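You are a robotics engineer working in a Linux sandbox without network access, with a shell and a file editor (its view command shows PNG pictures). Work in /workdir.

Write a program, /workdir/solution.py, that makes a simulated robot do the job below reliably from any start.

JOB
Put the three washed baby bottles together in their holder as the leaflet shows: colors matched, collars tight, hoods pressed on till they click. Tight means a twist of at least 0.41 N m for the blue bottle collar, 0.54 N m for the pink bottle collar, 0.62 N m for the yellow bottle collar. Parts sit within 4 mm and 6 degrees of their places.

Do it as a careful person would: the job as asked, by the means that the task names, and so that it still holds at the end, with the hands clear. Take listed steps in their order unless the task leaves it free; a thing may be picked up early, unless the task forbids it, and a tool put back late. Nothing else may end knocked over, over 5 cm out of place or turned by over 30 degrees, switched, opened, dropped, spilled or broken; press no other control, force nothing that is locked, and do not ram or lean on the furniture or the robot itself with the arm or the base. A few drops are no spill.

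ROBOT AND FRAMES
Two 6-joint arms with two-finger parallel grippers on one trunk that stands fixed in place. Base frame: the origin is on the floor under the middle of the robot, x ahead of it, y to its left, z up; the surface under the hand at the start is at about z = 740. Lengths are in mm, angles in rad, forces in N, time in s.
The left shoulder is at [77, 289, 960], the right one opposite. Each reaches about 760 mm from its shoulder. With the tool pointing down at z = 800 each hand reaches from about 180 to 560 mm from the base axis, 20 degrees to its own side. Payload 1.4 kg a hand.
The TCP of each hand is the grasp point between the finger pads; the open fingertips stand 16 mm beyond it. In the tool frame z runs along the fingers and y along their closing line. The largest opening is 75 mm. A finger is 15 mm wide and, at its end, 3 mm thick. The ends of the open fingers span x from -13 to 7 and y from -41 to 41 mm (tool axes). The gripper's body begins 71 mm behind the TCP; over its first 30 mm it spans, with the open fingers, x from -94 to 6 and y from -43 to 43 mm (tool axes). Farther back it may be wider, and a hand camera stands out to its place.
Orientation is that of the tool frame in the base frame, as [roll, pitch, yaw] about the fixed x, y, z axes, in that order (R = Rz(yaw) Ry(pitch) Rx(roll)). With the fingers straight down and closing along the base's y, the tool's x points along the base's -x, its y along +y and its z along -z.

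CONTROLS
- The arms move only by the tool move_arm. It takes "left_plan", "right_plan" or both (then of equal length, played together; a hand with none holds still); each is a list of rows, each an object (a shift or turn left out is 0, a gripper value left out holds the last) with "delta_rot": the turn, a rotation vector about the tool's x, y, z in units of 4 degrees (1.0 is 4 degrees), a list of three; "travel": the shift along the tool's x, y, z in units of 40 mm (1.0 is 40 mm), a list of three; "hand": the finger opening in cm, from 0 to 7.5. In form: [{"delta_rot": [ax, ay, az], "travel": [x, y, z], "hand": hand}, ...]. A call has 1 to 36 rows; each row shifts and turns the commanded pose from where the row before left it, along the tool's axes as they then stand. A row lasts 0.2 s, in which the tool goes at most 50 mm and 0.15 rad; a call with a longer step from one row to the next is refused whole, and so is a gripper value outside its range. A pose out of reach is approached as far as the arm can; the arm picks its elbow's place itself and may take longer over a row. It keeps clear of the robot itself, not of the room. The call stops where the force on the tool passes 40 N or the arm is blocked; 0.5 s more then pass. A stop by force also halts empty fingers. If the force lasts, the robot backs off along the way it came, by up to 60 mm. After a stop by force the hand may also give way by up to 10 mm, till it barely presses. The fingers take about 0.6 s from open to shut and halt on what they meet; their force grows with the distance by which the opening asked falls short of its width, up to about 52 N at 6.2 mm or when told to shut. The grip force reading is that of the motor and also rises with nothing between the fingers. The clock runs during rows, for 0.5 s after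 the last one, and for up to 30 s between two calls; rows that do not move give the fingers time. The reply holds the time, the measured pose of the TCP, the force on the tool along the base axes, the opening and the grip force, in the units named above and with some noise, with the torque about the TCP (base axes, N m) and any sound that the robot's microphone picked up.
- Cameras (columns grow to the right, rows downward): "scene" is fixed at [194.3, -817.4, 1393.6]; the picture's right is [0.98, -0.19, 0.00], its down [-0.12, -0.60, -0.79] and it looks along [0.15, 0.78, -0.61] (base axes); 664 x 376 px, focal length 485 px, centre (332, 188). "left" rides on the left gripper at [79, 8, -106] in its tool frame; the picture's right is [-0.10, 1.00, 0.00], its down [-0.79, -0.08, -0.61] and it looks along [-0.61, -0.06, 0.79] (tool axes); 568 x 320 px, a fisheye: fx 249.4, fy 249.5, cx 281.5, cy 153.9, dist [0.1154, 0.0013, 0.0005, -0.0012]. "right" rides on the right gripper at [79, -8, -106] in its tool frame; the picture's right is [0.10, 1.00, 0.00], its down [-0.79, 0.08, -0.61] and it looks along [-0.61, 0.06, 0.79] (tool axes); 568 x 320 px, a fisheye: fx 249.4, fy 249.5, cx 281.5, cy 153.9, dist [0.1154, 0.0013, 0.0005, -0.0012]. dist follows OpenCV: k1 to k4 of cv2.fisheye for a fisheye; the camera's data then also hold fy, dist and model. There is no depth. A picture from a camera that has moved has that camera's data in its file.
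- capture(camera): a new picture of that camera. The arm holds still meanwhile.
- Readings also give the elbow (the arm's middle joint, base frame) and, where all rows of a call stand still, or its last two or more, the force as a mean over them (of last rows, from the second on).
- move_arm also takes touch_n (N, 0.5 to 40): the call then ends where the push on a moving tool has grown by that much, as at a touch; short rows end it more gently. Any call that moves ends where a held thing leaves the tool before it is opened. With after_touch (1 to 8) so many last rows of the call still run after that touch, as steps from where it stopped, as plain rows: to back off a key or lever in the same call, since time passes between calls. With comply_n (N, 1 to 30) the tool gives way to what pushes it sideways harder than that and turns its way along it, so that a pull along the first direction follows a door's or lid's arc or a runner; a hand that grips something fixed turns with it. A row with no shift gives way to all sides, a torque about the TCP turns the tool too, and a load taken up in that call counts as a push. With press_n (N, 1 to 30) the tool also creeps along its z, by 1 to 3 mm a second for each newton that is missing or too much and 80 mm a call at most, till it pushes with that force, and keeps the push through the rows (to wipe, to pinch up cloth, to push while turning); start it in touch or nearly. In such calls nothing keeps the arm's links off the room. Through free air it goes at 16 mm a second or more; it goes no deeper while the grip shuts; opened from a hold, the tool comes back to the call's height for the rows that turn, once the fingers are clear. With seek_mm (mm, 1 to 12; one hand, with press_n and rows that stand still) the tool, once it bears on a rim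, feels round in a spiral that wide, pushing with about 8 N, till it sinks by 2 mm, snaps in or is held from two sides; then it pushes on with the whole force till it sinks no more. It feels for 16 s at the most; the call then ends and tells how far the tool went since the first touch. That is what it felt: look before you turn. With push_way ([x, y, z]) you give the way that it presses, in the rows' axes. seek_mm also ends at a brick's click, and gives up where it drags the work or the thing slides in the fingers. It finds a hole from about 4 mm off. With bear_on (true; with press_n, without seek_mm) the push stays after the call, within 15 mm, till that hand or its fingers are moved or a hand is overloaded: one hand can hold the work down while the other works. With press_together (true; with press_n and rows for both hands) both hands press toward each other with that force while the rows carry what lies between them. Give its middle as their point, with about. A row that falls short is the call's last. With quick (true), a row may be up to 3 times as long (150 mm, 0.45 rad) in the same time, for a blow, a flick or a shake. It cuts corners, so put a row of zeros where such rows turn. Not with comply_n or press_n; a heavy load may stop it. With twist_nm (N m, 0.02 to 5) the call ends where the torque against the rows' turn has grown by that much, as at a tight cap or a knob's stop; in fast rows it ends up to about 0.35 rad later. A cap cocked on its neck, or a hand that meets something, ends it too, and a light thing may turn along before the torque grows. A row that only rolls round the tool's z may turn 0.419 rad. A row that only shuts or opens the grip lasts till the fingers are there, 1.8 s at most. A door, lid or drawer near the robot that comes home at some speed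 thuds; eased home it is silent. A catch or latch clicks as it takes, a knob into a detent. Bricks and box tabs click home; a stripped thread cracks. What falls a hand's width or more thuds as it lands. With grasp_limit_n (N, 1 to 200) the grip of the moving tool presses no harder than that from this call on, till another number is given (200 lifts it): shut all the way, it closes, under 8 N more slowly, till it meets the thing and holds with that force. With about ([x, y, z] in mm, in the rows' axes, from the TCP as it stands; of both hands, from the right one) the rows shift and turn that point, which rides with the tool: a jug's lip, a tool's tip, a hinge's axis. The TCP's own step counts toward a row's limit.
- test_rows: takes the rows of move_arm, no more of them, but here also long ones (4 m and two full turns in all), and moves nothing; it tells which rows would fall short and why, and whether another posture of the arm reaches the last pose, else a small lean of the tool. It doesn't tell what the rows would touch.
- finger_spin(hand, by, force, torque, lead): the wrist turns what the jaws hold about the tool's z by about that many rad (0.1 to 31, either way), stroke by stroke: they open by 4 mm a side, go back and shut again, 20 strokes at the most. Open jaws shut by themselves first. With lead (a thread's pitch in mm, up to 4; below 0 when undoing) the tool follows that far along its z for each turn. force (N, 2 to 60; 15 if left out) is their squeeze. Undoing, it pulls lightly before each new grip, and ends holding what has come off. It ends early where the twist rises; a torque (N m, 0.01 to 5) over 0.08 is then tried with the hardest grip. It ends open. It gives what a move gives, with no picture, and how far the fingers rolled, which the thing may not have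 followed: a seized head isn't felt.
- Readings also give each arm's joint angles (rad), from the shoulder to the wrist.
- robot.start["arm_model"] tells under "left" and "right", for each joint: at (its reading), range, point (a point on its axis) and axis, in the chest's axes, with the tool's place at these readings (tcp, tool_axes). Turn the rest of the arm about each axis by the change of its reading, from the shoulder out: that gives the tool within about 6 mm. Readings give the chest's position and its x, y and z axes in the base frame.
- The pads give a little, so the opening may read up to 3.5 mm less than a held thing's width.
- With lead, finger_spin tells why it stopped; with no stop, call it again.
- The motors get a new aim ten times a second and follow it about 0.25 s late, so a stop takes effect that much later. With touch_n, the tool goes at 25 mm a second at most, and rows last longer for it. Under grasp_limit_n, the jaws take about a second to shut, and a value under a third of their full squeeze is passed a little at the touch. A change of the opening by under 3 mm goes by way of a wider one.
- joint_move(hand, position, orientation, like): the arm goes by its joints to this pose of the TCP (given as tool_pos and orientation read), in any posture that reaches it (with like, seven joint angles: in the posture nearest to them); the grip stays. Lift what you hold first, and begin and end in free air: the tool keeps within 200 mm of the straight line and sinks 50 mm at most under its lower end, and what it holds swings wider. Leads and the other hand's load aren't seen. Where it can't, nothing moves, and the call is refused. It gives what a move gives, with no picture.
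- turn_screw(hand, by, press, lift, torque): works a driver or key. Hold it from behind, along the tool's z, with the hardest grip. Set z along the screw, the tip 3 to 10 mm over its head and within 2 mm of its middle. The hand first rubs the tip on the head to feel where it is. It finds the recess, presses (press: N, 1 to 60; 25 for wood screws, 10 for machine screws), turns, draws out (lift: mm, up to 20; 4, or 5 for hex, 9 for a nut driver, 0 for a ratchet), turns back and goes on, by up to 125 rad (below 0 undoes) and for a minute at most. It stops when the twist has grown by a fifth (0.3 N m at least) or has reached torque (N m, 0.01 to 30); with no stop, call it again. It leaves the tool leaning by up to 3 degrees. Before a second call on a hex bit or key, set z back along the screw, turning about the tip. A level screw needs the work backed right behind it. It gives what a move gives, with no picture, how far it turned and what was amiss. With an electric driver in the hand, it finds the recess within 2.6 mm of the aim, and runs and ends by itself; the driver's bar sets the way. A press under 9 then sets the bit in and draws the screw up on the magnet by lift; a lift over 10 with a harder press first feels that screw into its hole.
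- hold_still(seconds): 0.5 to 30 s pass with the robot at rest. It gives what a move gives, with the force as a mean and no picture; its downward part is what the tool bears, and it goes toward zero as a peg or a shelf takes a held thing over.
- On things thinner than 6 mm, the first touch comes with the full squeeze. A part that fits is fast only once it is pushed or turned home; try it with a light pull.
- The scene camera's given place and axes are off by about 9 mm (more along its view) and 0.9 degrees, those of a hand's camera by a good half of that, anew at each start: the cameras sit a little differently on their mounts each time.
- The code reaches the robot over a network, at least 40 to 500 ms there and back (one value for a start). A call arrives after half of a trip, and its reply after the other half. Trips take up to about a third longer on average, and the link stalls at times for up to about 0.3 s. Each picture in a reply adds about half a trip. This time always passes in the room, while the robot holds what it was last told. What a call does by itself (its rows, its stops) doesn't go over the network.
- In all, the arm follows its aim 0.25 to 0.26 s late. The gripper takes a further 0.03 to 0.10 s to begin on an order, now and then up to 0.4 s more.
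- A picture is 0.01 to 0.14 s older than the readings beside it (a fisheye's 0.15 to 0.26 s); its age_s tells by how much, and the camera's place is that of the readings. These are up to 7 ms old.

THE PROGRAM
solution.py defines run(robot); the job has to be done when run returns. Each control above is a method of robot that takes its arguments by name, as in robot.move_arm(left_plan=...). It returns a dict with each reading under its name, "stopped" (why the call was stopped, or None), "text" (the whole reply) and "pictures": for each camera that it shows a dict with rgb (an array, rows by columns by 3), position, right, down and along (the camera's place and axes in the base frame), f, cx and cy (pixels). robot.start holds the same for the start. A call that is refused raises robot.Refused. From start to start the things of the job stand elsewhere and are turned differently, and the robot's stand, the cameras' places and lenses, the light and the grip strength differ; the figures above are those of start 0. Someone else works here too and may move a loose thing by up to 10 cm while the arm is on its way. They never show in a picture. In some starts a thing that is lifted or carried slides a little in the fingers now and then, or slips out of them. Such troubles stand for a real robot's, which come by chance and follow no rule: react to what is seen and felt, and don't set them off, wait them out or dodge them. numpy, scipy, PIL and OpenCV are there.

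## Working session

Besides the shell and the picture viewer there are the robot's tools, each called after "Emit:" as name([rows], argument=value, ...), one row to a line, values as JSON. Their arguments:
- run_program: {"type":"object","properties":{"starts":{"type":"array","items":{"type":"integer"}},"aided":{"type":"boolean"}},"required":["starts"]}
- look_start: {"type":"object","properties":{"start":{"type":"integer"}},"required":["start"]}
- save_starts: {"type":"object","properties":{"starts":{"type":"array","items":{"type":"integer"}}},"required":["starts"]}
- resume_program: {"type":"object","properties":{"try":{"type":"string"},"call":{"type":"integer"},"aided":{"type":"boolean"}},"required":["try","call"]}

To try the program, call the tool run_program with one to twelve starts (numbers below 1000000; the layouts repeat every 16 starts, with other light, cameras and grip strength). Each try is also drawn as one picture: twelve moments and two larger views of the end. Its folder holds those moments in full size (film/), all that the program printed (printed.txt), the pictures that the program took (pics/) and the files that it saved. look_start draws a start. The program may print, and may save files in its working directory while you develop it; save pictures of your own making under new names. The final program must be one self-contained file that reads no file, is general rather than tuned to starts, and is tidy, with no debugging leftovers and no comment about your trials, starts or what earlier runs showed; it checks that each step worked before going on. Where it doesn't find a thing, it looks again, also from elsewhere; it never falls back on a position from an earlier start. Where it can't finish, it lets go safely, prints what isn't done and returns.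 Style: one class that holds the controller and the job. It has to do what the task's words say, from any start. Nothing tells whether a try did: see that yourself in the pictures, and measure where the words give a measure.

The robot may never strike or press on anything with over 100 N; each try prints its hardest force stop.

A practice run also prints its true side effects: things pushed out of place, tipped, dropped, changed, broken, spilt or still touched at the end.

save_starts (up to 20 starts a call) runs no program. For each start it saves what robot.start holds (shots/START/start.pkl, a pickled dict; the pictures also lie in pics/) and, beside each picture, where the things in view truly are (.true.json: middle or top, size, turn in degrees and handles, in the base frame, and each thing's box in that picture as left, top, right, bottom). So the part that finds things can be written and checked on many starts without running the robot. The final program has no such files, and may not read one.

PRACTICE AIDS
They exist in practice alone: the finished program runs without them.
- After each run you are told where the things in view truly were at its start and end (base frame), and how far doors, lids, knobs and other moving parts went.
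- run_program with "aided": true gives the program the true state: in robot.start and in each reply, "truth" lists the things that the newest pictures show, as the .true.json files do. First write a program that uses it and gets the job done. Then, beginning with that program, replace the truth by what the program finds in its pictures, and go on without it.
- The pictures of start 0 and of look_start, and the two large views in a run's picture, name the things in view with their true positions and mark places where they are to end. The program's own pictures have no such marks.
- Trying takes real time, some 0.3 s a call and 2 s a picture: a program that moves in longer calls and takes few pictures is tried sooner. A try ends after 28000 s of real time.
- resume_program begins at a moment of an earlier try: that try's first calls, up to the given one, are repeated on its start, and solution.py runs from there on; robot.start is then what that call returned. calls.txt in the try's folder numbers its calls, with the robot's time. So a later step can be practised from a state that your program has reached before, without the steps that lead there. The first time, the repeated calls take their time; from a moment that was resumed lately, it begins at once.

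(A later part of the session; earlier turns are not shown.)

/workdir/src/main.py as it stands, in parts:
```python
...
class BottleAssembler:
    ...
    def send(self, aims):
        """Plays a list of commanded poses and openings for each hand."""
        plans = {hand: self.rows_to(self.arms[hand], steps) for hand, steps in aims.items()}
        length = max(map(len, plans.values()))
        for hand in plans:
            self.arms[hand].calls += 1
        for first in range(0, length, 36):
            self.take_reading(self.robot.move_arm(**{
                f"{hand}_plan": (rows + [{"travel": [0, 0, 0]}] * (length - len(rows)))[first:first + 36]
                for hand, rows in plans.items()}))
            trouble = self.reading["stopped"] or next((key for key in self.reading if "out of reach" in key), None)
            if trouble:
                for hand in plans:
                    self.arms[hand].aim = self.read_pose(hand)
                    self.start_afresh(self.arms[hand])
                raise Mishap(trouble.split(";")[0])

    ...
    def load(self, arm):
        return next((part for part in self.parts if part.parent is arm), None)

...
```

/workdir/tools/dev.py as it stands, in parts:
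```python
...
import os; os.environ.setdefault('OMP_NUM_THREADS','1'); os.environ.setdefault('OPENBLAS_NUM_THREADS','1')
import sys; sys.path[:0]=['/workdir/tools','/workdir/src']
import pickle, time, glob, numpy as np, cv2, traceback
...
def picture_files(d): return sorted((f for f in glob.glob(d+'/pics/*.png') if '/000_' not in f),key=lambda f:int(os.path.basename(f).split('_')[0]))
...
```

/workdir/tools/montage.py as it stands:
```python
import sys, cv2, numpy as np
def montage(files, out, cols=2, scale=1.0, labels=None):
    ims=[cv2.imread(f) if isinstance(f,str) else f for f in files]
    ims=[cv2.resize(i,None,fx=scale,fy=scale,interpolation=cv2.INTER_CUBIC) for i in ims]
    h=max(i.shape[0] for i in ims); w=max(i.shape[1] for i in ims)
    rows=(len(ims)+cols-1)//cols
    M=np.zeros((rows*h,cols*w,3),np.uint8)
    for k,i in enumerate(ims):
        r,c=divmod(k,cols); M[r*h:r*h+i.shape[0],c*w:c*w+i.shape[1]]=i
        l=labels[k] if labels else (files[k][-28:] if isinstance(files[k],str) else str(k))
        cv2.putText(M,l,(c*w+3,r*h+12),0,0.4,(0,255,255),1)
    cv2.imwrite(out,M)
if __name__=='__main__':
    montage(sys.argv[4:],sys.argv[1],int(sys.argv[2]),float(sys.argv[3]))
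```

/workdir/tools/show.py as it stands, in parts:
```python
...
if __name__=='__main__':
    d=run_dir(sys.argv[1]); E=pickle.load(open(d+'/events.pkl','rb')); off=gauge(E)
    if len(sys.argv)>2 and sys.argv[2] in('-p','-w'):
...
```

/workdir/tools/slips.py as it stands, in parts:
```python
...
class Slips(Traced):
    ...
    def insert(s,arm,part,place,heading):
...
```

View /workdir/view/b.png

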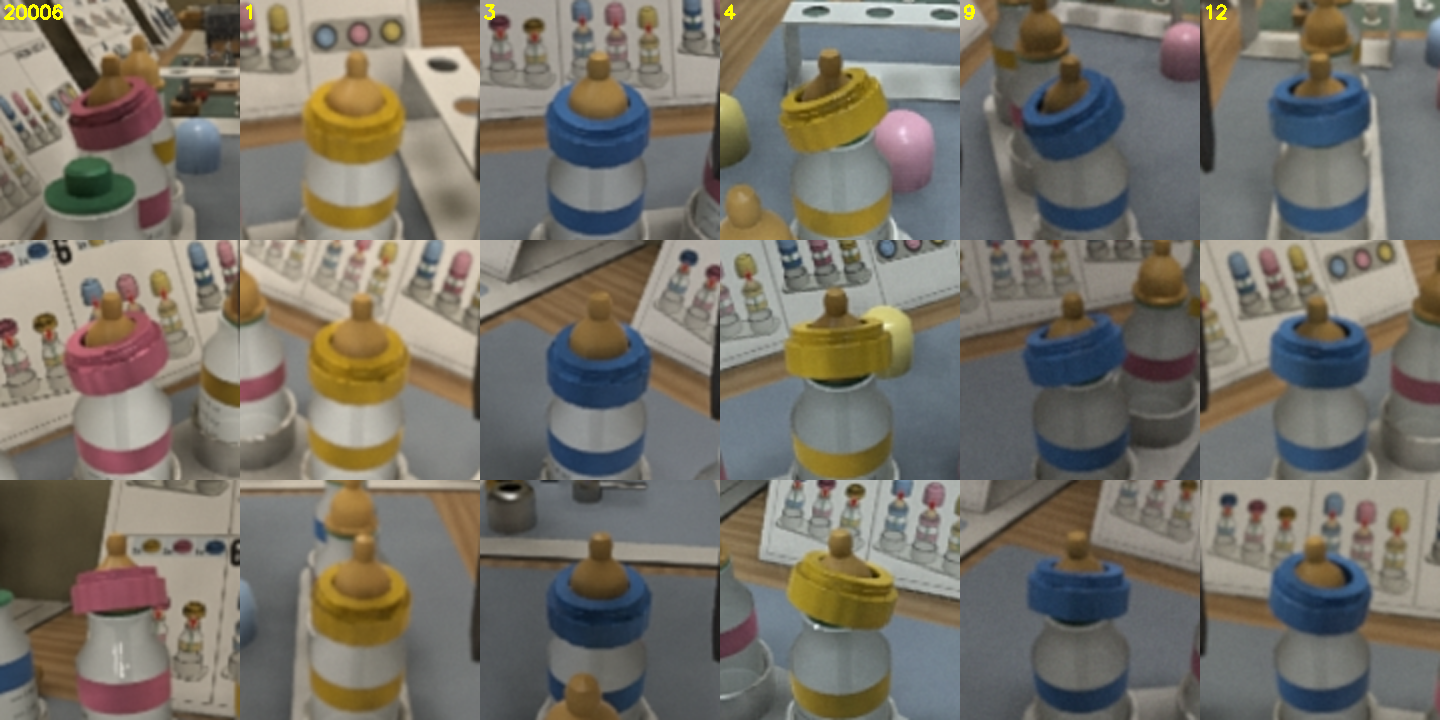

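```bash
cd /workdir; export PYTHONWARNINGS=ignore; python - <<'E'
import sys; sys.path.insert(0,'/workdir/tools')
from slips import *
d='runs/037_start4'; ev=pickle.load(open(d+'/events.pkl','rb')); F=picture_files(d); T=[]
for e in ev:
    if e['tag']=='inspect' and e['call'] in (527,529,531,544,546,561,563,580):
        im=cv2.rotate(cv2.imread(F[e['pic']])[0:260,104:464],cv2.ROTATE_180).copy(); cv2.putText(im,str(e['call']),(3,18),0,.6,(0,255,255),2); T.append(im)
        print(e['call'],e['openings'],[(t['name'],t['middle']) for t in e['truth'] if 'blue' in t['name'] or 'pink bottle collar' in t['name']])
while len(T)%4: T.append(0*T[0])
cv2.imwrite('view/b.png',np.vstack([np.hstack(T[i:i+4]) for i in range(0,len(T),4)]))
E
python tools/show.py 037_4 426 512 2>&1 | cut -c1-170 | grep -v "place " | head -50
```

```text
426 SLIP blue bottle hover 51
428 lose blue bottle
429 Trying again: the held thing left the tool
429 get_clear 
431 find_again 
437 fetch blue bottle blue cup left 0.50 collar take -0.11 give 0.04 ease 1.00
  439 reach_for L | collar 0.95 z839.5 t1.0 err(-0.8 0.4 -0.5) t0 o: bo1.2 ni1.0 ni0.9
  441 reach_for L | collar 0.88 z839.4 t1.1 err(-0.8 0.5 -0.6) t0 o: 
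  443 pick_up L | bottle 1.11 z746.1 t1.8 err(-1.9 -0.2 0.1) t0 o: 
444 insert left blue bottle blue cup 0.04
  446 insert L | bottle 1.27 z790.3 t0.4 err(-1.8 -0.2 1.3) t1 | cup -- z739.5 t0.1 err(-14.5 0.2 -0.5) t0 || est(-2.4 0.1 50.8) true(-15.2 0.5 49.0) o: cu1.1 bo1.2 ve1.5
  448 insert L | bottle 1.23 z779.4 t0.6 err(-1.3 -0.4 0.4) t1 o: cu1.0 bo1.2 ve1.5 ni1.1 co0.8 ni1.1
  450 insert L | bottle 1.08 z746.2 t0.5 err(0.9 -1.0 1.2) t3 o: cu1.0 cu0.7 bo1.2 ve1.5 ni1.2 co0.7 ni1.1
  453 withdraw L | bottle -- z745.9 t0.9 err(-0.8 -0.3 -0.1) t0 o: co0.9 ni1.0
453 fetch blue hood blue bottle left 0.50 hood take -1.16 give 0.04 ease 1.00
  456 reach_for L | hood 0.83 z740.1 t0.0 err(0.4 -1.5 0.1) t0 o: 
  458 reach_for L | hood 0.87 z740.1 t0.0 err(0.4 -1.5 0.1) t0 o: 
  460 pick_up L | hood 0.87 z740.1 t0.3 err(2.3 -1.0 0.1) t0 o: 
461 SLIP blue hood lift 16
463 lose blue hood
464 Trying again: the held thing left the tool
464 get_clear 
466 find_again 
474 fetch blue hood blue bottle left 0.35 hood take -1.18 give 0.04 ease 1.00
  478 reach_for L | hood 0.85 z740.0 t0.0 err(0.5 -0.9 -0.0) t0 o: 
  480 reach_for L | hood 0.85 z740.1 t0.0 err(0.5 -1.0 0.1) t0 o: 
  482 pick_up L | hood 0.91 z740.5 t0.1 err(2.7 -1.0 0.5) t0 o: 
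  485 insert L | hood 0.97 z913.5 t0.1 err(-0.7 0.3 -0.5) t0 | bottle -- z745.6 t0.2 err(0.3 -0.1 -0.4) t0 || est(1.2 -0.4 167.9) true(2.0 -1.0 168.0) o: bo1.2 ni1.1 co1.
486 SLIP blue hood hover 136
488 lose blue hood
489 Trying again: the held thing left the tool
489 get_clear 
491 find_again 
497 lose blue collar
497 lose amber nipple
497 find_again 
503 find_again 
509 GIVEN UP Unfinished('not found: amber nipple')
509 fetch pink collar pink bottle left 0.50 collar take -0.45 give 0.66 ease 1.00
  511 reach_for L | collar 0.95 z739.9 t0.0 err(-0.1 -0.7 -0.1) t0 o: Traceback (most recent call last):
  File "<stdin>", line 7, in <module>
KeyError: 'middle'
```

View /workdir/view/b.png

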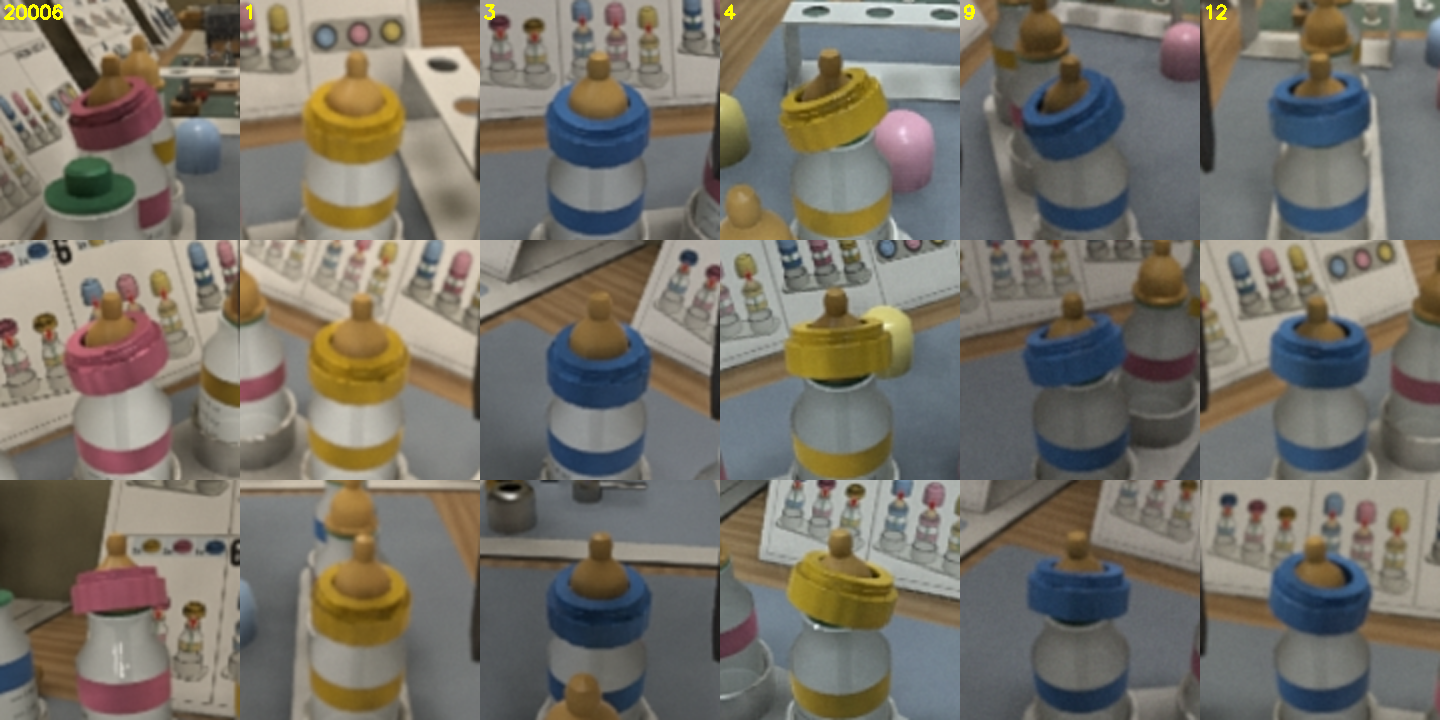

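```bash
cd /workdir; ls; ls src tools keep; wc -l src/*.py; cat src/i_job.py
```

```text
keep
pics
runs
shots
solution.py
src
start0
tools
view
keep:
solution_032.py
solution_035.py
src_032
src_034
src_035

src:
__pycache__
a_const.py
a_head.py
a_init.py
b_kin.py
c_motion.py
d_pictures.py
e_parts.py
f_search.py
g_plan.py
h_handle.py
i_job.py
main.py

tools:
__pycache__
att.py
ba.py
bias.py
build.py
cal.py
calls.py
dev.py
dropdata.py
drops.py
ed.py
evalfit.py
evalplan.py
evalsearch.py
fake.py
fit.py
lag.py
lay.py
lib.py
montage.py
movedata.py
plot.py
probe.py
shots.py
show.py
slips.py
solution_drops.py
stiff.py
synth.py
traced.py
world.py
wrapper.py
    82 src/a_const.py
   130 src/a_head.py
    50 src/a_init.py
   114 src/b_kin.py
   136 src/c_motion.py
   134 src/d_pictures.py
   248 src/e_parts.py
   245 src/f_search.py
   168 src/g_plan.py
   307 src/h_handle.py
   230 src/i_job.py
  1846 src/main.py
  3690 total
    # ---------------------------------------------------------------- mishaps

    def lose(self, part):
        """Notes that a part, with what is in it or screwed on it, has to be searched for."""
        screwed = self.handle_of(part) is not part
        for rider in self.riders(part)[1:]:
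            if rider.kind != "vent" and not (screwed and rider.kind != "hood"):
                self.lose(rider)
        self.put(part, None, self.pose(part), np.ones(6))
        part.seated = part.clicked = False
        self.lost.append(self.riders(part))
        self.parts = [each for each in self.parts if each not in self.lost[-1]]
        self.wanted[part.kind, part.colour] += 1

    def get_clear(self):
        """After a mishap each hand keeps what it carries, lets go of all else, and rises."""
        for arm in self.arms.values():
            load = self.load(arm)
            if load and not self.holds(arm):
                self.lose(load)
            if not arm.parked:
                if not self.load(arm):
                    self.let_go(arm)
                balls = self.balls(arm, self.read(arm, "gripper_width"))
                goal = self.lifted(raised(self.tool(arm), 15), balls, self.obstacles())
                self.move(arm, self.within_reach(arm, goal), step=12)
        self.shaken = False

    def look_from(self, arm, poses):
        """Pictures from these poses of the hand, each moved as far as need be to be safe and within reach."""
        self.park(self.arms[OTHER[arm.name]])
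        views = []
        for pose in poses:
            for _ in range(2):
                pose = self.within_reach(arm, self.lifted(pose, self.balls(arm, 75), self.obstacles()))
            if self.leeway(arm, pose) > 0:
                with suppress(Mishap):
                    self.travel(arm, pose, None if self.load(arm) else 75)
                views.append(self.look(arm))
        return views

    def look_around(self, point):
        """Pictures of the neighbourhood of a point from three sides."""
        arm = min((arm for arm in self.arms.values() if not self.load(arm)),
                  key=lambda arm: norm(arm.points[0] - point))
        poses = []
        for swing in (-0.9, 0, 0.9):
            tries = [hand_pose(point, self.bearing(arm, point) + swing, tilt) @ frame(np.eye(3), [45, 0, -170])
                     for tilt in (0.3, 0.45, 0.6, 0.75, 0.9)]
            poses.append(next((pose for pose in tries if self.leeway(arm, pose) > 0.05), tries[-1]))
        return self.look_from(arm, poses)

    def look_everywhere(self):
        """Pictures of the whole work place, from other poses than those of the first survey."""
        return [view for arm in self.arms.values() for view in self.look_from(arm, [
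            self.survey_pose(arm, x - 30, y + 35, z + 15, 0.8 * heading - 0.2, tilt, 0)
            for x, y, z, heading, tilt, _ in SURVEY])]

    def review(self, views, point):
        """Checks the things round a point against the pictures; what is not there any more is lost."""
        marks = [self.on(cup, "bottle") or cup for cup in self.cups.values()]
        if np.mean([self.confirm(views, mark) for mark in marks]) < 0.5:
            self.holder.seated = False
        self.adopt_holder(views, self.pose(self.holder)[:2, 3] + [[-230], [230]])
        for part in self.near(point, 170) if self.holder.seated else ():
            if part not in self.parts or part.kind == "cup" or self.carrier(part) or self.covered(part):
                continue
            if not self.confirm(views, part):
                for each in self.riders(self.rack)[1:] if part.parent is self.rack else [part]:
                    self.lose(each)
            elif part.parent and part.parent is part.place:
                part.seated = self.sits_right(part)

    def covered(self, part):
        order = list(HEIGHTS)
        return part.kind != "bottle" and any(self.on(part.parent, kind) for kind in order[order.index(part.kind) + 1:]
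                                             if part.parent)

    def find_again(self):
        """Searches for what is lost or in doubt: where it was, and failing that everywhere."""
        suspect = self.doubt or (self.lost[0][0] if self.lost else self.holder)
        if suspect and self.ground is not None:
            point = self.pose(suspect)[:3, 3]
            point[2] = TABLE + (80 if self.holder in self.chain_of(suspect) else 30)
            views = self.look_around(point)
            self.review(views, point)
            self.doubt, count = None, self.wanted.total()
            self.identify(views, point[:2] + [[-230], [230]])
            if self.all_found() or self.wanted.total() < count:
                return
        views = self.look_everywhere()
        if self.ground is not None:
            self.adopt_holder(views, WORK_AREA)
            for part in [each for each in self.parts if each.parent is None]:
                if not self.confirm(views, part):
                    self.lose(part)
        self.identify(views, least=0.5)
        if not self.all_found():
            raise Unfinished("not found: " + (", ".join(" ".join(each[::-1]) for each in self.wanted) or "the holder"))

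    def all_found(self):
        return not self.wanted and self.holder and self.holder.seated

    # ---------------------------------------------------------------- the job

    def find_parts(self):
        views = self.survey()
        self.calibrate(views)
        self.balance(views)
        self.identify(views)
        if not self.all_found():
            self.find_again()
        self.note_surroundings()

    def on(self, parent, kind):
        return next((part for part in self.parts if parent and part.parent is parent and part.kind == kind), None)

    def place_for(self, kind, colour):
        cup = self.cups.get(colour)
        return cup if kind == "bottle" else self.on(cup, "bottle")

    def loose(self, kind):
        return [part for part in self.parts if part.kind == kind and part.parent in (None, self.rack)]

    def left_to_do(self):
        """Kind and colour of each place that is not yet filled as it should be, in the leaflet's order."""
        fitted = {(kind, colour): self.on(self.place_for(kind, colour), kind) for kind in HEIGHTS for colour in COLOURS}
        return [(kind, colour) for (kind, colour), part in fitted.items()
                if not (part and part.seated and (part.tight or kind != "collar"))]

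    def clear_behind_holder(self):
        """Fetches forward a part that the bottles would put out of the hands' reach."""
        loose, place = [part for part in self.parts if part.parent is None], self.cups["pink"]
        for part in (each for each in loose if each.kind != "bottle" and not each.place):
            sources = self.ways_from(part)
            later = max(self.ways_from(part, self.obstacles_to_come(loose)).values())[0]
            if later < min(0.45, max(sources.values())[0] - 0.1):
                return self.fetch(part, place, self.free_spot(part, sources, self.ways_to(part, place)))
        self.cleared = True

    def fetch_next(self, kind, colours):
        """Picks up the part of this kind that is easiest to bring to one of these bottles."""
        options = []
        for part in self.loose(kind):
            sources = self.ways_from(part)
            for colour in (each for each in colours if part.colour == COMMON_COLOURS.get(kind, each)):
                place = self.place_for(kind, colour)
                options.append((self.route(sources, self.ways_to(part, place)), part, place))
        if not options:
            raise Unfinished(f"there is no {kind} left")
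        route, part, place = max(options, key=lambda option: option[0].merit)
        if route.ease < 0.15 and kind == "vent":
            spare = [(self.route(self.ways_from(vent), self.ways_to(vent, place)), vent)
                     for vent in self.parts if vent.kind == kind and vent.seated and not self.covered(vent)]
            route, part = max(spare + [(route, part)], key=lambda option: option[0].merit)
        elif route.ease < 0.15:
            detour = self.free_spot(part, self.ways_from(part), self.ways_to(part, place))
            route = detour if detour.ease > route.ease + 0.1 else route
        self.fetch(part, place, route)

    def go_on_with(self, kind, colours):
        """The next move toward having this kind of part fitted on the bottles of these colours."""
        begun = next(filter(None, (self.on(self.place_for(kind, colour), kind) for colour in colours)), None)
        if not begun:
            self.fetch_next(kind, colours)
        elif begun.seated:
            self.tighten(begun)
        elif kind == "hood" and (begun.clicked or self.is_in(begun)):
            self.press_again(begun, self.route(self.ways_from(begun), self.ways_from(begun)))
        else:
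            self.fetch(begun, begun.parent, self.route(self.ways_from(begun), self.ways_to(begun, begun.parent)))

    def check_all(self):
        point = self.pose(self.holder)[:3, 3]
        self.review(self.look_around(point + 110 * EZ), point)
        self.checked = self.all_found() and not self.left_to_do()

    def next_step(self):
        carrying, due = [arm for arm in self.arms.values() if self.load(arm)], self.left_to_do()
        if self.shaken:
            self.get_clear()
        elif self.doubt and self.carrier(self.doubt):
            self.disturb(self.doubt, 5)
            self.doubt = None
        elif self.doubt or not self.all_found():
            self.find_again()
        elif carrying:
            self.park(self.arms[OTHER[carrying[0].name]])
            self.deliver(carrying[0])
        elif not self.cleared:
            self.clear_behind_holder()
        elif due:
            self.go_on_with(due[0][0], [colour for kind, colour in due if kind == due[0][0]])
        else:
            self.check_all()

    def work(self):
        mishaps = 0
        for _ in range(150):
            try:
                self.next_step()
            except Mishap as mishap:
                print(f"Trying again: {mishap}.")
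                self.shaken, mishaps = True, mishaps + 1
            if self.checked or mishaps > MOST_MISHAPS:
                break

    def stand_down(self):
        """Puts down what the hands still hold and takes them clear."""
        for _ in range(3):
            try:
                if self.shaken:
                    self.get_clear()
                for arm in sorted(self.arms.values(), key=lambda arm: bool(self.load(arm))):
                    if self.load(arm):
                        self.set_down(arm, self.load(arm), self.ways_to(self.load(arm), self.load(arm).place))
                    self.park(arm)
                return
            except (Mishap, Unfinished, self.robot.Refused):
                self.shaken = True

    def run(self):
        try:
            self.find_parts()
            self.work()
        except (Mishap, Unfinished, self.robot.Refused) as trouble:
            print(f"Stopped: {trouble}.")
        self.stand_down()
        due = ", ".join(f"{kind} of the {colour} bottle" for kind, colour in self.left_to_do())
        print(f"Not done: {due}." if due else "All three bottles are put together.")
```

```bash
cd /workdir; cat src/f_search.py
```

```text
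    # ---------------------------------------------------------------- finding things

    def unmasked(self, view):
        """A picture that is 1 where no hand is in the way."""
        if not hasattr(view, "mask"):
            height, width = view.image.shape[:2]
            pixels = np.stack(np.meshgrid(np.arange(2, width, 4), np.arange(2, height, 4)), -1)
            camera = self.camera(view)
            points = apply(camera, 300 * self.rays(view, pixels.reshape(-1, 2)))
            free = ~self.behind_hands(view, camera[:3, 3], points, margin=4).reshape(pixels.shape[:2])
            view.mask = cv2.resize(np.float32(free), (width, height))
            view.mask[[0, -1]] = view.mask[:, [0, -1]] = 0
        return view.mask

    def depth(self, view):
        """A picture of how far off the known parts are."""
        known = [part for part in self.parts if self.holder not in self.chain_of(part) or self.holder.seated]
        if getattr(view, "known", None) != known:
            view.known, view.depth = known, np.full(view.image.shape[:2], 1e4, np.float32)
            camera = self.camera(view)
            hulls = [apply(self.pose(part, view), part.shape.hull) - camera[:3, 3] for part in known]
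            for distance, hull in sorted(((norm(hull.mean(0)), hull) for hull in hulls), key=lambda each: -each[0]):
                if (hull @ camera[:3, 2]).min() > 0:
                    pixels = self.project(view, camera, hull + camera[:3, 3])
                    cv2.fillConvexPoly(view.depth, cv2.convexHull(np.int32(pixels.round())), distance)
        return view.depth

    def freely_seen(self, view, camera, points):
        """The pixels of a grid of points, and from 0 to 1 how free of hands and known parts the sight of each is."""
        pixels = self.project(view, camera, points)
        hidden = self.sample(self.depth(view), pixels) + 35 < norm(points - camera[:3, 3], axis=-1)
        return pixels, self.sample(self.unmasked(view), pixels) * np.where(hidden, 0.05, 1)

    def balance(self, views):
        """Notes each camera's colour cast, taking the brightest things that it saw for white."""
        for arm in self.arms.values():
            pixels = np.vstack([view.image[::3, ::3].reshape(-1, 3) for view in views if view.posture.arm is arm])
            pixels = pixels[pixels.max(1) < 0.97]
            bright = pixels[pixels.min(1) > np.percentile(pixels.min(1), 92)]
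            arm.white = np.median(bright / bright.mean(1, keepdims=True), 0)

    @staticmethod
    def likeness(view, kind, colour):
        """From 0 to 1, how much each pixel has the part's colour; glare shifts and pales a colour."""
        hue, saturation, value = cv2.split(cv2.cvtColor(view.image / view.posture.arm.white, cv2.COLOR_RGB2HSV))
        glare = 1 + np.clip(20 * view.image.max(2) - 18.5, 0, 1.5)
        off = ((hue - HUES[colour][0] + 180) % 360 - 180) / HUES[colour][1] / glare
        least, usual = SATURATION[kind]
        return (np.exp(-np.square(off * off)) * np.clip((saturation * glare - least) / (usual - least), 0, 1)
                * np.clip(value / 0.08 - 0.75, 0, 1))

    @staticmethod
    def floor_grid(area, step):
        x, y = np.meshgrid(*(np.arange(low, high, step) for low, high in area.T), indexing="ij")
        return np.dstack([x, y, np.full_like(x, TABLE)])

    @staticmethod
    def peaks(score, count, apart):
        """Indices of the highest local peaks of a map."""
        tops = np.argwhere(score >= cv2.dilate(np.float32(score), np.ones((apart, apart), np.uint8)) - 1e-7)
        return [tuple(top) for top in tops[np.argsort(-score[tuple(tops.T)])[:count]]]

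    def colour_votes(self, views, kind, colour, feet):
        """For a grid of places of an upright part, the share of the pictures that show its colours there."""
        votes, voters = np.zeros((2, len(SPOTS[kind]), *feet.shape[:2]))
        for view in views:
            camera = self.camera(view)
            toward = camera[:3, 3] - feet
            level, nearness = unit(toward * [1, 1, 0]), np.minimum(1, (350 / norm(toward, axis=2)) ** 2)
            like = self.likeness(view, kind, colour)
            for k, (radius, height, coloured) in enumerate(SPOTS[kind]):
                pixels, free = self.freely_seen(view, camera, feet + radius * level + height * EZ)
                votes[k] += free * nearness * abs(1 - coloured - self.sample(like, pixels))
                voters[k] += free * nearness
        shares = votes / (voters + 0.3)
        coloured = np.array(SPOTS[kind])[:, 2] > 0
        return np.float32(shares[coloured].mean(0) * np.minimum(1, 2 * shares[~coloured].min(0, initial=1)))

    def best_views(self, views, point, count=5):
        def merit(view):
            camera = self.camera(view)
            free = self.freely_seen(view, camera, point + 15 * np.array([np.eye(3), -np.eye(3)]))[1]
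            return free.mean() ** 2 / norm(point - camera[:3, 3])
        return sorted(views, key=merit, reverse=True)[:count]

    def crowded(self, kind, pose):
        """Whether a known part already fills this place."""
        shape = self.shapes[kind]
        middle = apply(pose, EZ * shape.height / 2)
        return any(norm((apply(self.pose(part), EZ * part.shape.height / 2) - middle)[:2])
                   < 0.7 * (shape.radius + part.shape.radius)
                   for part in self.parts if not self.carrier(part))

    def lost_stack(self, kind, colour):
        """A lost part of this kind and colour with the parts that it carries; empty if there is none."""
        return next((stack for stack in self.lost if (stack[0].kind, stack[0].colour) == (kind, colour)), [])

    def appraise(self, views, kind, colour, pose, spread):
        """The fit of a part of this kind and colour near pose, with a merit of up to about 1; or None."""
        closed = any(rider.kind == "collar" for rider in self.lost_stack(kind, colour)[1:])
        fit = self.fit(self.best_views(views, apply(pose, EZ * SPOTS[kind][0][1])),
                       self.shapes["closed bottle" if closed else kind], pose, np.diag(np.square(spread)))
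        if fit:
            fit.kind, fit.colour = kind, colour
            fit.votes = self.colour_votes(views, kind, colour, fit.pose[None, None, :3, 3])[0, 0]
            fit.merit = fit.match / USUAL_MATCH[kind] * min(1, fit.votes / 0.45) ** 0.5
        return fit

    def search(self, views, kind, colour, area):
        """Fits of upright parts of this kind and colour on the table."""
        feet = self.floor_grid(area, 4.0) + STAND.get(kind, 0) * EZ
        votes = self.colour_votes(views, kind, colour, feet)
        score = cv2.GaussianBlur(votes, (0, 0), 1.5) - cv2.GaussianBlur(votes, (0, 0), 8)
        poses = [frame(np.eye(3), feet[top]) for top in self.peaks(score, 20, 13) if score[top] >= 0.08]
        poses = [pose for pose in poses if not self.crowded(kind, pose)][:3 + 2 * self.wanted[kind, colour]]
        spread = [6, 6, 1.5 if self.parts else 5, 0.003, 0.003, 0.003]
        return list(filter(None, (self.appraise(views, kind, colour, pose, spread) for pose in poses)))

    def rim_votes(self, views, feet):
        """For a grid of places 2 mm apart, how clearly the pictures show a cup's rim round each."""
        rims = feet + (self.shapes["cup"].height - 1) * EZ
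        grain, voters = np.zeros((*rims.shape[:2], 2)), np.full(rims.shape[:2], 0.5)
        for view in views:
            camera = self.camera(view)
            pixels = self.project(view, camera, rims)
            weight = self.sample(self.unmasked(view), pixels) * np.minimum(
                1, (300 / norm(rims - camera[:3, 3], axis=2)) ** 3)
            grain += weight[..., None] * self.grain(self.sample(view.image, pixels))
            voters += weight
        across, down = np.meshgrid(*[np.arange(-36, 37, 2.0)] * 2)
        ring = (abs(np.hypot(across, down) - 29) < 3) * (across + 1j * down) ** 2 / (across ** 2 + down ** 2 + 1e-9)
        return sum(cv2.filter2D(np.float32(grain[..., k] / voters), -1, part / abs(ring).sum())
                   for k, part in enumerate((ring.real, ring.imag)))

    def search_holder(self, views, area):
        """The pose of the holder, found as three cups or their bottles in a row, its x to the left; or None."""
        feet, rest = self.floor_grid(area, 2.0), HEIGHTS["bottle"][2]
        rims, maps, marks = self.rim_votes(views, feet), [], []
        for colour, way in zip(COLOURS, (1, 0, -1)):
            filled = self.cups and self.on(self.cups[colour], "bottle")
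            maps.append(cv2.GaussianBlur(self.colour_votes(views, "bottle", colour, feet + rest * EZ), (0, 0), 3) / 2
                        if filled else rims)
            marks.append(("bottle" if filled else "cup", np.array([way * CUP_PITCH, 0, rest if filled else 0])))
        headings = np.arange(0, np.pi, 0.025)
        rows = np.array([sum(
            cv2.warpAffine(votes, np.c_[np.eye(2), -foot[0] / 2 * np.array([np.sin(heading), np.cos(heading)])],
                           votes.shape[::-1]) for votes, (_, foot) in zip(maps, marks)) for heading in headings])
        top = self.peaks(rows.max(0), 1, 3)[0]
        pose = frame(rot(headings[rows[:, top[0], top[1]].argmax()] * EZ), feet[top])
        fits = [self.fit(self.best_views(views, apply(pose, foot + 30 * EZ)), self.shapes[kind],
                         pose @ frame(np.eye(3), foot), np.diag(np.square([4, 4, 1, 0.003, 0.003, 0.003])),
                         self.riders(self.holder) if self.holder else ()) for kind, foot in marks]
        return pose if np.median([fit.match if fit else 0 for fit in fits]) > 0.4 else None

    def adopt(self, fit, place=None):
        """Takes a part that a search has found, on the table or in a place, into the filter."""
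        if place:
            pose, spread = inv(self.pose(place)) @ fit.pose, [2, 2, 2, 0.04, 0.04, 0.002]
        else:
            pose = frame(np.eye(3), [*fit.pose[:2, 3], TABLE + STAND.get(fit.kind, 0)])
            spread = [3, 3, 0.3, 0.002, 0.002, 0.002]
        stack = self.lost_stack(fit.kind, fit.colour)
        if stack:
            self.lost.remove(stack)
            self.parts += stack
            self.put(stack[0], place, pose, spread)
        part = stack[0] if stack else self.add_part(fit.kind, fit.colour, pose, spread, place)
        self.wanted -= Counter([(fit.kind, fit.colour)])
        for edges in fit.outlines:
            self.sight(edges.view, part)
        if place:
            part.place, part.seated = place, self.sits_right(part)

    def search_places(self, views):
        """Adopts the wanted parts that have stayed in, or dropped into, a cup or a bottle that is open for them."""
        for kind, colour in self.left_to_do():
            place, own = self.place_for(kind, colour), COMMON_COLOURS.get(kind, colour)
            if place and self.wanted[kind, own] and not self.on(place, kind):
                pose = self.pose(place) @ frame(np.eye(3), np.mean(HEIGHTS[kind][2:]) * EZ)
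                fit = self.appraise(views, kind, own, pose, [2.5, 2.5, 3, 0.05, 0.05, 0.003])
                if fit and fit.merit > 0.6:
                    self.adopt(fit, place)

    def pick_out(self, views, area, least, colours=HUES):
        """Adopts the best fits of the parts still wanted; one far from the other parts counts for less."""
        fits = [fit for kind, colour in self.wanted if colour in colours
                for fit in self.search(views, kind, colour, area)]
        for fit in fits:
            away = min((norm((self.pose(part) - fit.pose)[:2, 3]) for part in self.parts), default=0)
            fit.merit -= np.interp(away, [130, 230], [0, 0.2])
        for fit in sorted(fits, key=lambda fit: -fit.merit):
            if fit.merit > least and self.wanted[fit.kind, fit.colour] and not self.crowded(fit.kind, fit.pose):
                self.adopt(fit)

    def adopt_holder(self, views, area):
        """Searches for the holder, unless its place is known, and takes it into the filter."""
        pose = None if self.holder and self.holder.seated else self.search_holder(views, area)
        if pose is None:
            return
        spread = [4, 4, 0.3, 0.002, 0.002, 0.04]
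        if self.holder:
            self.put(self.holder, None, pose, spread)
        else:
            self.holder = self.add_part("holder", None, pose, spread)
            self.cups = {colour: self.add_part("cup", colour, frame(np.eye(3), way * CUP_PITCH * EX),
                                               [0.05] * 3 + [1e-4] * 3, self.holder)
                         for colour, way in zip(COLOURS, (1, 0, -1))}
        self.holder.seated = True
        for cup in self.cups.values():
            self.confirm(views, self.on(cup, "bottle") or cup)

    def adopt_rack(self):
        """The rack stands under the vents that were found at its height."""
        vents = [part for part in self.parts if part.kind == "vent" and part.parent is None]
        if not vents or self.wanted["vent", "green"]:
            return
        feet = np.array([self.pose(vent)[:2, 3] for vent in vents])
        along = self.pose(self.rack)[:2, 0] if self.rack else np.array([1.0, 0])
        if len(vents) > 1:
            line = np.linalg.svd(feet - feet.mean(0))[2][0]
            along = line * np.copysign(1, line @ along)
        middle = feet.mean(0) - along * np.mean([vent.slot for vent in vents])
        pose, spread = frame(rot(np.arctan2(along[1], along[0]) * EZ), [*middle, TABLE]), [0.01] * 3 + [1e-4] * 3
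        self.rack = self.rack or self.add_part("rack", None, pose, spread)
        self.put(self.rack, None, pose, spread)
        for vent in vents:
            self.attach(vent, self.rack)
            vent.slot = vent.local[0, 3]

    def confirm(self, views, part):
        """Learns from the best pictures of a part; False if they show that it is not there."""
        middle = apply(self.pose(part), EZ * part.shape.height / 2)
        matches = [self.sight(view, part) for view in self.best_views(views, middle)]
        return np.median([match for match in matches if match is not None] or [1]) > 0.55

    def identify(self, views, area=WORK_AREA, least=0.7):
        """Adopts what the pictures show of the things that are wanted, the surest first."""
        if self.holder and self.holder.seated:
            self.search_places(views)
        self.pick_out(views, area, 0.85, ("blue", "pink", "green"))
        for merit in sorted({0.85, 0.7, least}, reverse=True):
            self.pick_out(views, area, merit)
        self.adopt_holder(views, area)
        self.adopt_rack()
```

```bash
cd /workdir; cat src/a_head.py src/a_const.py src/a_init.py
```

```text
"""Puts three baby bottles together in their holder, guided by the two hand cameras.

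Lengths are in mm and angles in rad. A pose is a 4 x 4 matrix in the table's frame; a part's pose
has its origin at the middle of its foot and its z along the part's axis.
"""
from collections import Counter, namedtuple
from contextlib import suppress
from itertools import combinations, cycle, product
from types import SimpleNamespace

import cv2
import numpy as np
from numpy.linalg import inv, norm
from scipy.ndimage import gaussian_filter1d
from scipy.spatial.transform import Rotation

HANDS = ("left", "right")
SIDE = {"left": 1, "right": -1}
OTHER = {"left": "right", "right": "left"}
JOINTS = [0, 1, 3, 4, 5, 6]
EX, EY, EZ = np.eye(3)
TABLE = 740.0

# Per joint: N m for each rad that it trails its command; how far it trails by friction, how much
# more for each N m that it bears, and how far that load pulls it down.
STIFFNESS = np.array([80.0, 80, 80, 10, 10, 10])
FRICTION = np.array([4, 3.1, 6.8, 7.1, 6.2, 5.9]) / 1000
FRICTION_BY_LOAD = np.array([0, 1.37, 0.43, 0, 6.8, 0]) / 1000
DROOP = np.array([0, 0.38, 0.25, 0.85, 2.6, 0]) / 1000
GEAR_PLAY = 0.003
STRAIGHT_ELBOW = 0.24
LINK_WEIGHTS = np.array([0.0, 12, 9, 4.5, 4, 6])

# An arm's errors: shift and turn of its base; per joint an offset, a sag per N m and the play of
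# its gear; shift and turn of the camera on its mount. Expected values and their spreads.
ERROR_MEAN = np.r_[np.zeros(12), np.radians([0, 0.05, 0.04, 0.5, 1, 0, -0.15, -0.03, 0, 0, -0.07, -0.04]),
                   np.zeros(6)]
ERROR_SPREAD = np.r_[15, 10, 8, np.radians([0.7, 1, 0.5, 0.3, 0.6, 0.6, 3, 1.5, 3]),
                     np.radians([0.001, 0.03, 0.03, 0.4, 0.5, 0.3, 0.05, 0.04, 0.03, 0.04, 0.05, 0.05]),
                     5, 5, 5, np.radians([0.4, 0.4, 0.4])]
HOME_ERROR = np.array([2.0, 8, 3])
JITTER = np.radians([0.05, 0.02, 0.02, 0.035, 0.04, 0.04])

# Where the right hand looks from (x, y, z, heading, tilt, lean to the side); the left mirrors it.
SURVEY = [(300, -330, 940, -0.3, -0.25, 0), (430, -280, 930, -0.8, 0.3, 0.2), (570, -340, 925, -0.1, 0.55, 0),
          (500, -400, 930, 1.1, 0.45, 0), (480, -220, 930, 1.5, 0.35, -0.2), (590, -170, 925, 0.3, 0.7, 0),
          (450, -120, 930, 0.1, 0.2, 0.25), (310, -130, 950, 1.0, 0.0, 0), (340, -200, 980, 0.0, -0.05, -0.2),
          (320, -400, 980, 0.7, 0.3, 0)]

#CONSTANTS


def unit(v):
    v = np.asarray(v, float)
    return v / (norm(v, axis=-1, keepdims=True) + 1e-12)


def rot(vector):
    return Rotation.from_rotvec(vector).as_matrix()


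def rotvec(matrix):
    return Rotation.from_matrix(matrix).as_rotvec()


def frame(axes, origin):
    pose = np.eye(4)
    pose[:3, :3], pose[:3, 3] = axes, origin
    return pose


def apply(pose, points):
    return np.asarray(points, float) @ pose[:3, :3].T + pose[:3, 3]


def shifted(pose, by):
    return frame(pose[:3, :3], pose[:3, 3] + by)


def turned(pose, vector, about):
    axes = rot(vector)
    return frame(axes, about - axes @ about) @ pose


def hand_pose(position, heading, tilt):
    """Fingers down, closing line level, the tips leaning by tilt toward heading."""
    return frame(rot(heading * EZ) @ rot(-tilt * EY) @ np.diag([-1.0, 1, -1]), position)


def blend(a, b, share):
    return frame(rot(share * rotvec(b[:3, :3] @ a[:3, :3].T)) @ a[:3, :3], (a + share * (b - a))[:3, 3])


def between(a, b, step, turn):
    """Poses after a, up to and including b, that start and end gently."""
    count = np.ceil(1.3 * max(norm((b - a)[:3, 3]) / step, norm(rotvec(b[:3, :3] @ a[:3, :3].T)) / turn, 0.1))
    even = np.arange(1, count + 1) / count
    return [blend(a, b, share) for share in even - 0.1 * np.sin(2 * np.pi * even)]


def nudge(twist):
    return frame(rot(twist[3:]), twist[:3])


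def displaced(pose, twist):
    """The pose shifted, and turned about its own origin, along the axes that it is given in."""
    return frame(rot(twist[3:]) @ pose[:3, :3], pose[:3, 3] + twist[:3])


def leaning(a, b):
    """The least turn that takes direction a to direction b."""
    return unit(np.cross(a, b)) * np.arctan2(norm(np.cross(a, b)), a @ b)


def raised(pose, height):
    return shifted(pose, height * EZ)


def carry(lever):
    """Maps a body's small shift and turn at one point to those at a point that lies lever farther."""
    matrix = np.eye(6)
    matrix[:3, 3:] = np.cross(np.eye(3), lever).T
    return matrix


def both(axes):
    return np.kron(np.eye(2), axes)


#HELPERS
# Half sections of the round parts: radius, height, and whether that corner shows as a line.
PROFILES = {
    "cup": [(0, 0, 0), (30, 0, 0), (31.4, 35.6, 1), (26.7, 34, 1), (27, 6, 0), (0, 6, 0)],
    "bottle": [(0, 0, 0), (25.5, 0, 0), (26, 55, 1), (26, 72, 1), (26, 77, 0), (21.8, 84.3, 0), (17.4, 93, 0),
               (17.4, 104.6, 1), (15.6, 104.6, 1), (15, 93, 0), (0, 93, 0)],
    "closed bottle": [(0, 0, 0), (25.5, 0, 0), (26, 55, 1), (26, 72, 1), (26, 77, 0), (21.8, 84.3, 0), (17.4, 94, 0),
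                      (24.5, 94, 0), (24.7, 107, 1), (21, 107, 0), (21.5, 113.7, 0), (0, 113.7, 0)],
    "vent": [(0, 0, 0), (3.7, 0, 0), (3.7, 62, 0), (17, 62, 0), (17, 65, 1), (8.5, 65, 0), (8.5, 75, 1), (0, 75, 0)],
    "nipple": [(0, 0, 0), (17.1, 0, 0), (17.3, 2, 0), (13.6, 3, 0), (14, 12, 0), (11.7, 18, 0), (4.2, 24, 0),
               (5.2, 27, 0), (5.4, 31.7, 0), (4.1, 36, 0), (0, 37, 0)],
    "collar": [(20, 0, 0), (24.5, 0, 0), (24.7, 13, 1), (21, 13, 0), (21.5, 19.7, 1), (14, 19.7, 1), (14.5, 18.5, 0),
               (20, 18, 0)],
    "hood": [(0, 0, 0), (24.4, 0, 0), (24.6, 23, 0), (21.8, 39.3, 0), (15.4, 45.1, 0), (8.2, 47.4, 0), (0, 48, 0)],
}
CUP_PITCH = 88.0

# Convex bodies of a hand in the tool's frame as rows (a, b, c, d) of a x + b y + c z <= d; the
# finger is the one on the +y side, with the gripper shut.
FINGER_PLANES = np.array([[0, -1, 0, 0], [0, 0.96, 0.28, 7.4], [1, 0, 0, 8], [-0.81, 0, 0.58, 15.8],
                          [0, 0, 1, 15], [0, 0, -1, 75]])
BODY_PLANES = np.array([[1, 0, 0, 8], [-1, 0, 0, 90], [0, 1, 0, 50], [0, -1, 0, 50], [0, 0, 1, -62],
                        [0, 0, -1, 220]])

# Brightness and two colour contrasts from red, green and blue.
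OPPONENTS = np.float32([[1 / 3, 1.2, 0.7], [1 / 3, -1.2, 0.7], [1 / 3, 0, -1.4]])

COLOURS = ("blue", "pink", "yellow")
HUES = {"blue": (215, 16), "pink": (337, 24), "yellow": (48, 10), "amber": (39, 6), "green": (152, 18)}

COMMON_COLOURS = {"vent": "green", "nipple": "amber"}
WANTED = [*product(("bottle", "collar", "hood"), COLOURS)] + 3 * [*COMMON_COLOURS.items()]

# Per kind: points of its surface (radius toward the eye, height, 1 where it has the part's colour);
# the least and the usual saturation; how well its outline usually matches; its foot over the table.
SPOTS = {"bottle": [(26, 63, 1), (26, 40, 0), (20, 87, 0)], "collar": [(23, 10, 1), (-18, 19, 1), (0, 45, 0)],
         "hood": [(24, 12, 1), (22, 30, 1), (0, 38, 1)], "nipple": [(12, 8, 1), (0, 14, 1), (0, 55, 0)],
         "vent": [(5, 71, 1), (12, 65, 1)]}
SATURATION = {"bottle": (0.22, 0.42), "collar": (0.22, 0.42), "hood": (0.1, 0.23), "nipple": (0.38, 0.54),
              "vent": (0.22, 0.42)}
USUAL_MATCH = {"bottle": 0.62, "collar": 0.85, "hood": 0.85, "nipple": 0.7, "vent": 0.55, "cup": 0.7}
STAND = {"vent": 12.0}
WORK_AREA = np.array([[150.0, -540], [820, 480]])

# Height of a part's foot over that of its cup or bottle: clear of all below it, the most at which
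# it can be in, where it comes to rest, and home.
HEIGHTS = {"bottle": (36, 10, 6, 6), "vent": (105, 46, 43, 43), "nipple": (118, 112, 108, 108),
           "collar": (145, 102.5, 100, 94), "hood": (145, 111.7, 110.5, 108)}

# The way in, as offset along the hand's heading, height and tilt. A cap is hooked over what it
# covers with its near side low, drawn against it and then levelled, which centres it.
WAYS_IN = {"bottle": [(-1, 41, 0), (-1, 22, 0), (-0.5, 4.5, 0)],
           "vent": [(-1, 54, 0), (-1, 46, 0), (-0.5, 42, 0)],
           "nipple": [(-4.5, 124, 0.2), (-4.5, 116, 0.2), (3, 114, 0.2), (1, 110, 0), (-0.7, 107, 0)],
           "collar": [(-4, 116, 0.17), (-4, 108, 0.17), (3, 102.5, 0.17), (1.5, 101, 0), (-0.7, 99, 0)],
           "hood": [(-4.5, 121, 0.19), (-4.5, 112.5, 0.19), (3, 111.5, 0.19), (1.5, 110.5, 0), (-0.7, 109.5, 0)]}
TIGHT = {"blue": 0.41, "pink": 0.54, "yellow": 0.62}

# Per grasp: the fingers' lowest corner over the part's foot, how far beyond the TCP the part's axis
# passes, the opening to approach with, and the width when held.
GRASPS = {"bottle": (50.0, 0.0, 70.0, 51.0), "vent": (69.0, 9.0, 40.0, 16.3), "nipple": (7.5, 7.0, 50.0, 26.2),
          "teat": (24.5, 9.0, 40.0, 9.3), "collar": (2.5, 7.0, 68.0, 48.5), "hood": (5.0, 5.0, 68.0, 47.9)}
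TILTS = (0.35, 0.5, 0.65, 0.78, 0.86, 0.94, 1.05, 1.17)
SWINGS = np.linspace(-1.54, 1.54, 23)

# Balls that fill a hand with its gripper shut (x, y, z, radius); the fingers' are on the +y side.
FINGER_BALLS = np.array([(-4, 1.5, 13, 2), (4, 1.5, 13, 2), (-15, 4, -2, 4), (3, 4, -2, 4), (-25, 6.5, -20, 6.5),
                         (1, 6.5, -20, 6.5), (-47, 11, -50, 11), (-24, 11, -50, 11), (-3, 11, -50, 11),
                         (-78, 12, -66, 12), (-42, 12, -66, 12), (-6, 12, -66, 12)])
BODY_BALLS = np.array([(x, y, -79, 12) for x in (-77, -41, -5) for y in (-37, 0, 37)]
                      + [(-43, 0, z, 34) for z in (-115, -155, -195, -235)]
                      + [(20, 0, -120, 10), (55, 0, -120, 10), (88, 0, -117, 21)])

# Half length, half width and height of the things that are not round.
BLOCKS = {"holder": (128.0, 40.0, 8.0), "rack": (85.0, 32.0, 74.0)}
ROBOT_STAND = [[-50, 0, 0, 200, 600, 0, 925], [-50, 0, 0, 222, 420, 0, 848]]
CRUISE = 865.0
PARKING = (283.0, 418.0, 1000.0)
TWIST_PLACE = np.array([370.0, 0, 888])
OUT_OF_REACH = -1.05
MOST_MISHAPS = 20

Way = namedtuple("Way", "hand tilt grasp")
class Unfinished(Exception):
    """A step of the job that could not be done."""


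class Mishap(Exception):
    """Something went otherwise than planned; the step is worth another try."""


class Thing(SimpleNamespace):
    """A record that equals only itself."""
    __eq__, __ne__, __hash__ = object.__eq__, object.__ne__, object.__hash__


class BottleAssembler:
    """Controller and job. One Kalman filter holds the arms' errors and the poses of all parts."""

    def __init__(self, robot):
        self.robot = robot
        self.reading = robot.start
        self.mean, self.cov = np.zeros(0), np.zeros((0, 0))
        self.arms = {hand: self.make_arm(hand) for hand in HANDS}
        self.jitters = cycle([self.add_unknowns(np.zeros(6), JITTER) for _ in range(2 * len(SURVEY) + 4)])
        self.shapes = {kind: self.make_shape(kind) for kind in PROFILES}
        self.parts, self.stands, self.surroundings, self.lost = [], [], [], []
        self.wanted, self.cups = Counter(WANTED), {}
        self.holder = self.rack = self.ground = self.doubt = None
        self.shaken = self.cleared = self.checked = False
        self.clicks = 0

    # ---------------------------------------------------------------- filter

    def add_unknowns(self, mean, spread):
        size = len(self.mean)
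        self.mean = np.r_[self.mean, mean]
        self.cov = np.pad(self.cov, (0, len(mean)))
        self.cov[size:, size:] = np.diag(np.square(spread))
        return np.arange(size, len(self.mean))

    def forget(self, unknowns, spread):
        self.cov[unknowns], self.cov[:, unknowns], self.mean[unknowns] = 0, 0, 0
        self.cov[unknowns, unknowns] = np.square(spread)

    def learn(self, slope, surprise, noise):
        """Takes in a measurement that exceeds its prediction by surprise."""
        shared = self.cov @ slope.T
        gain = shared @ inv(slope @ shared + noise)
        self.mean = self.mean + gain @ surprise
        self.cov = self.cov - gain @ shared.T
        self.cov = (self.cov + self.cov.T) / 2
```

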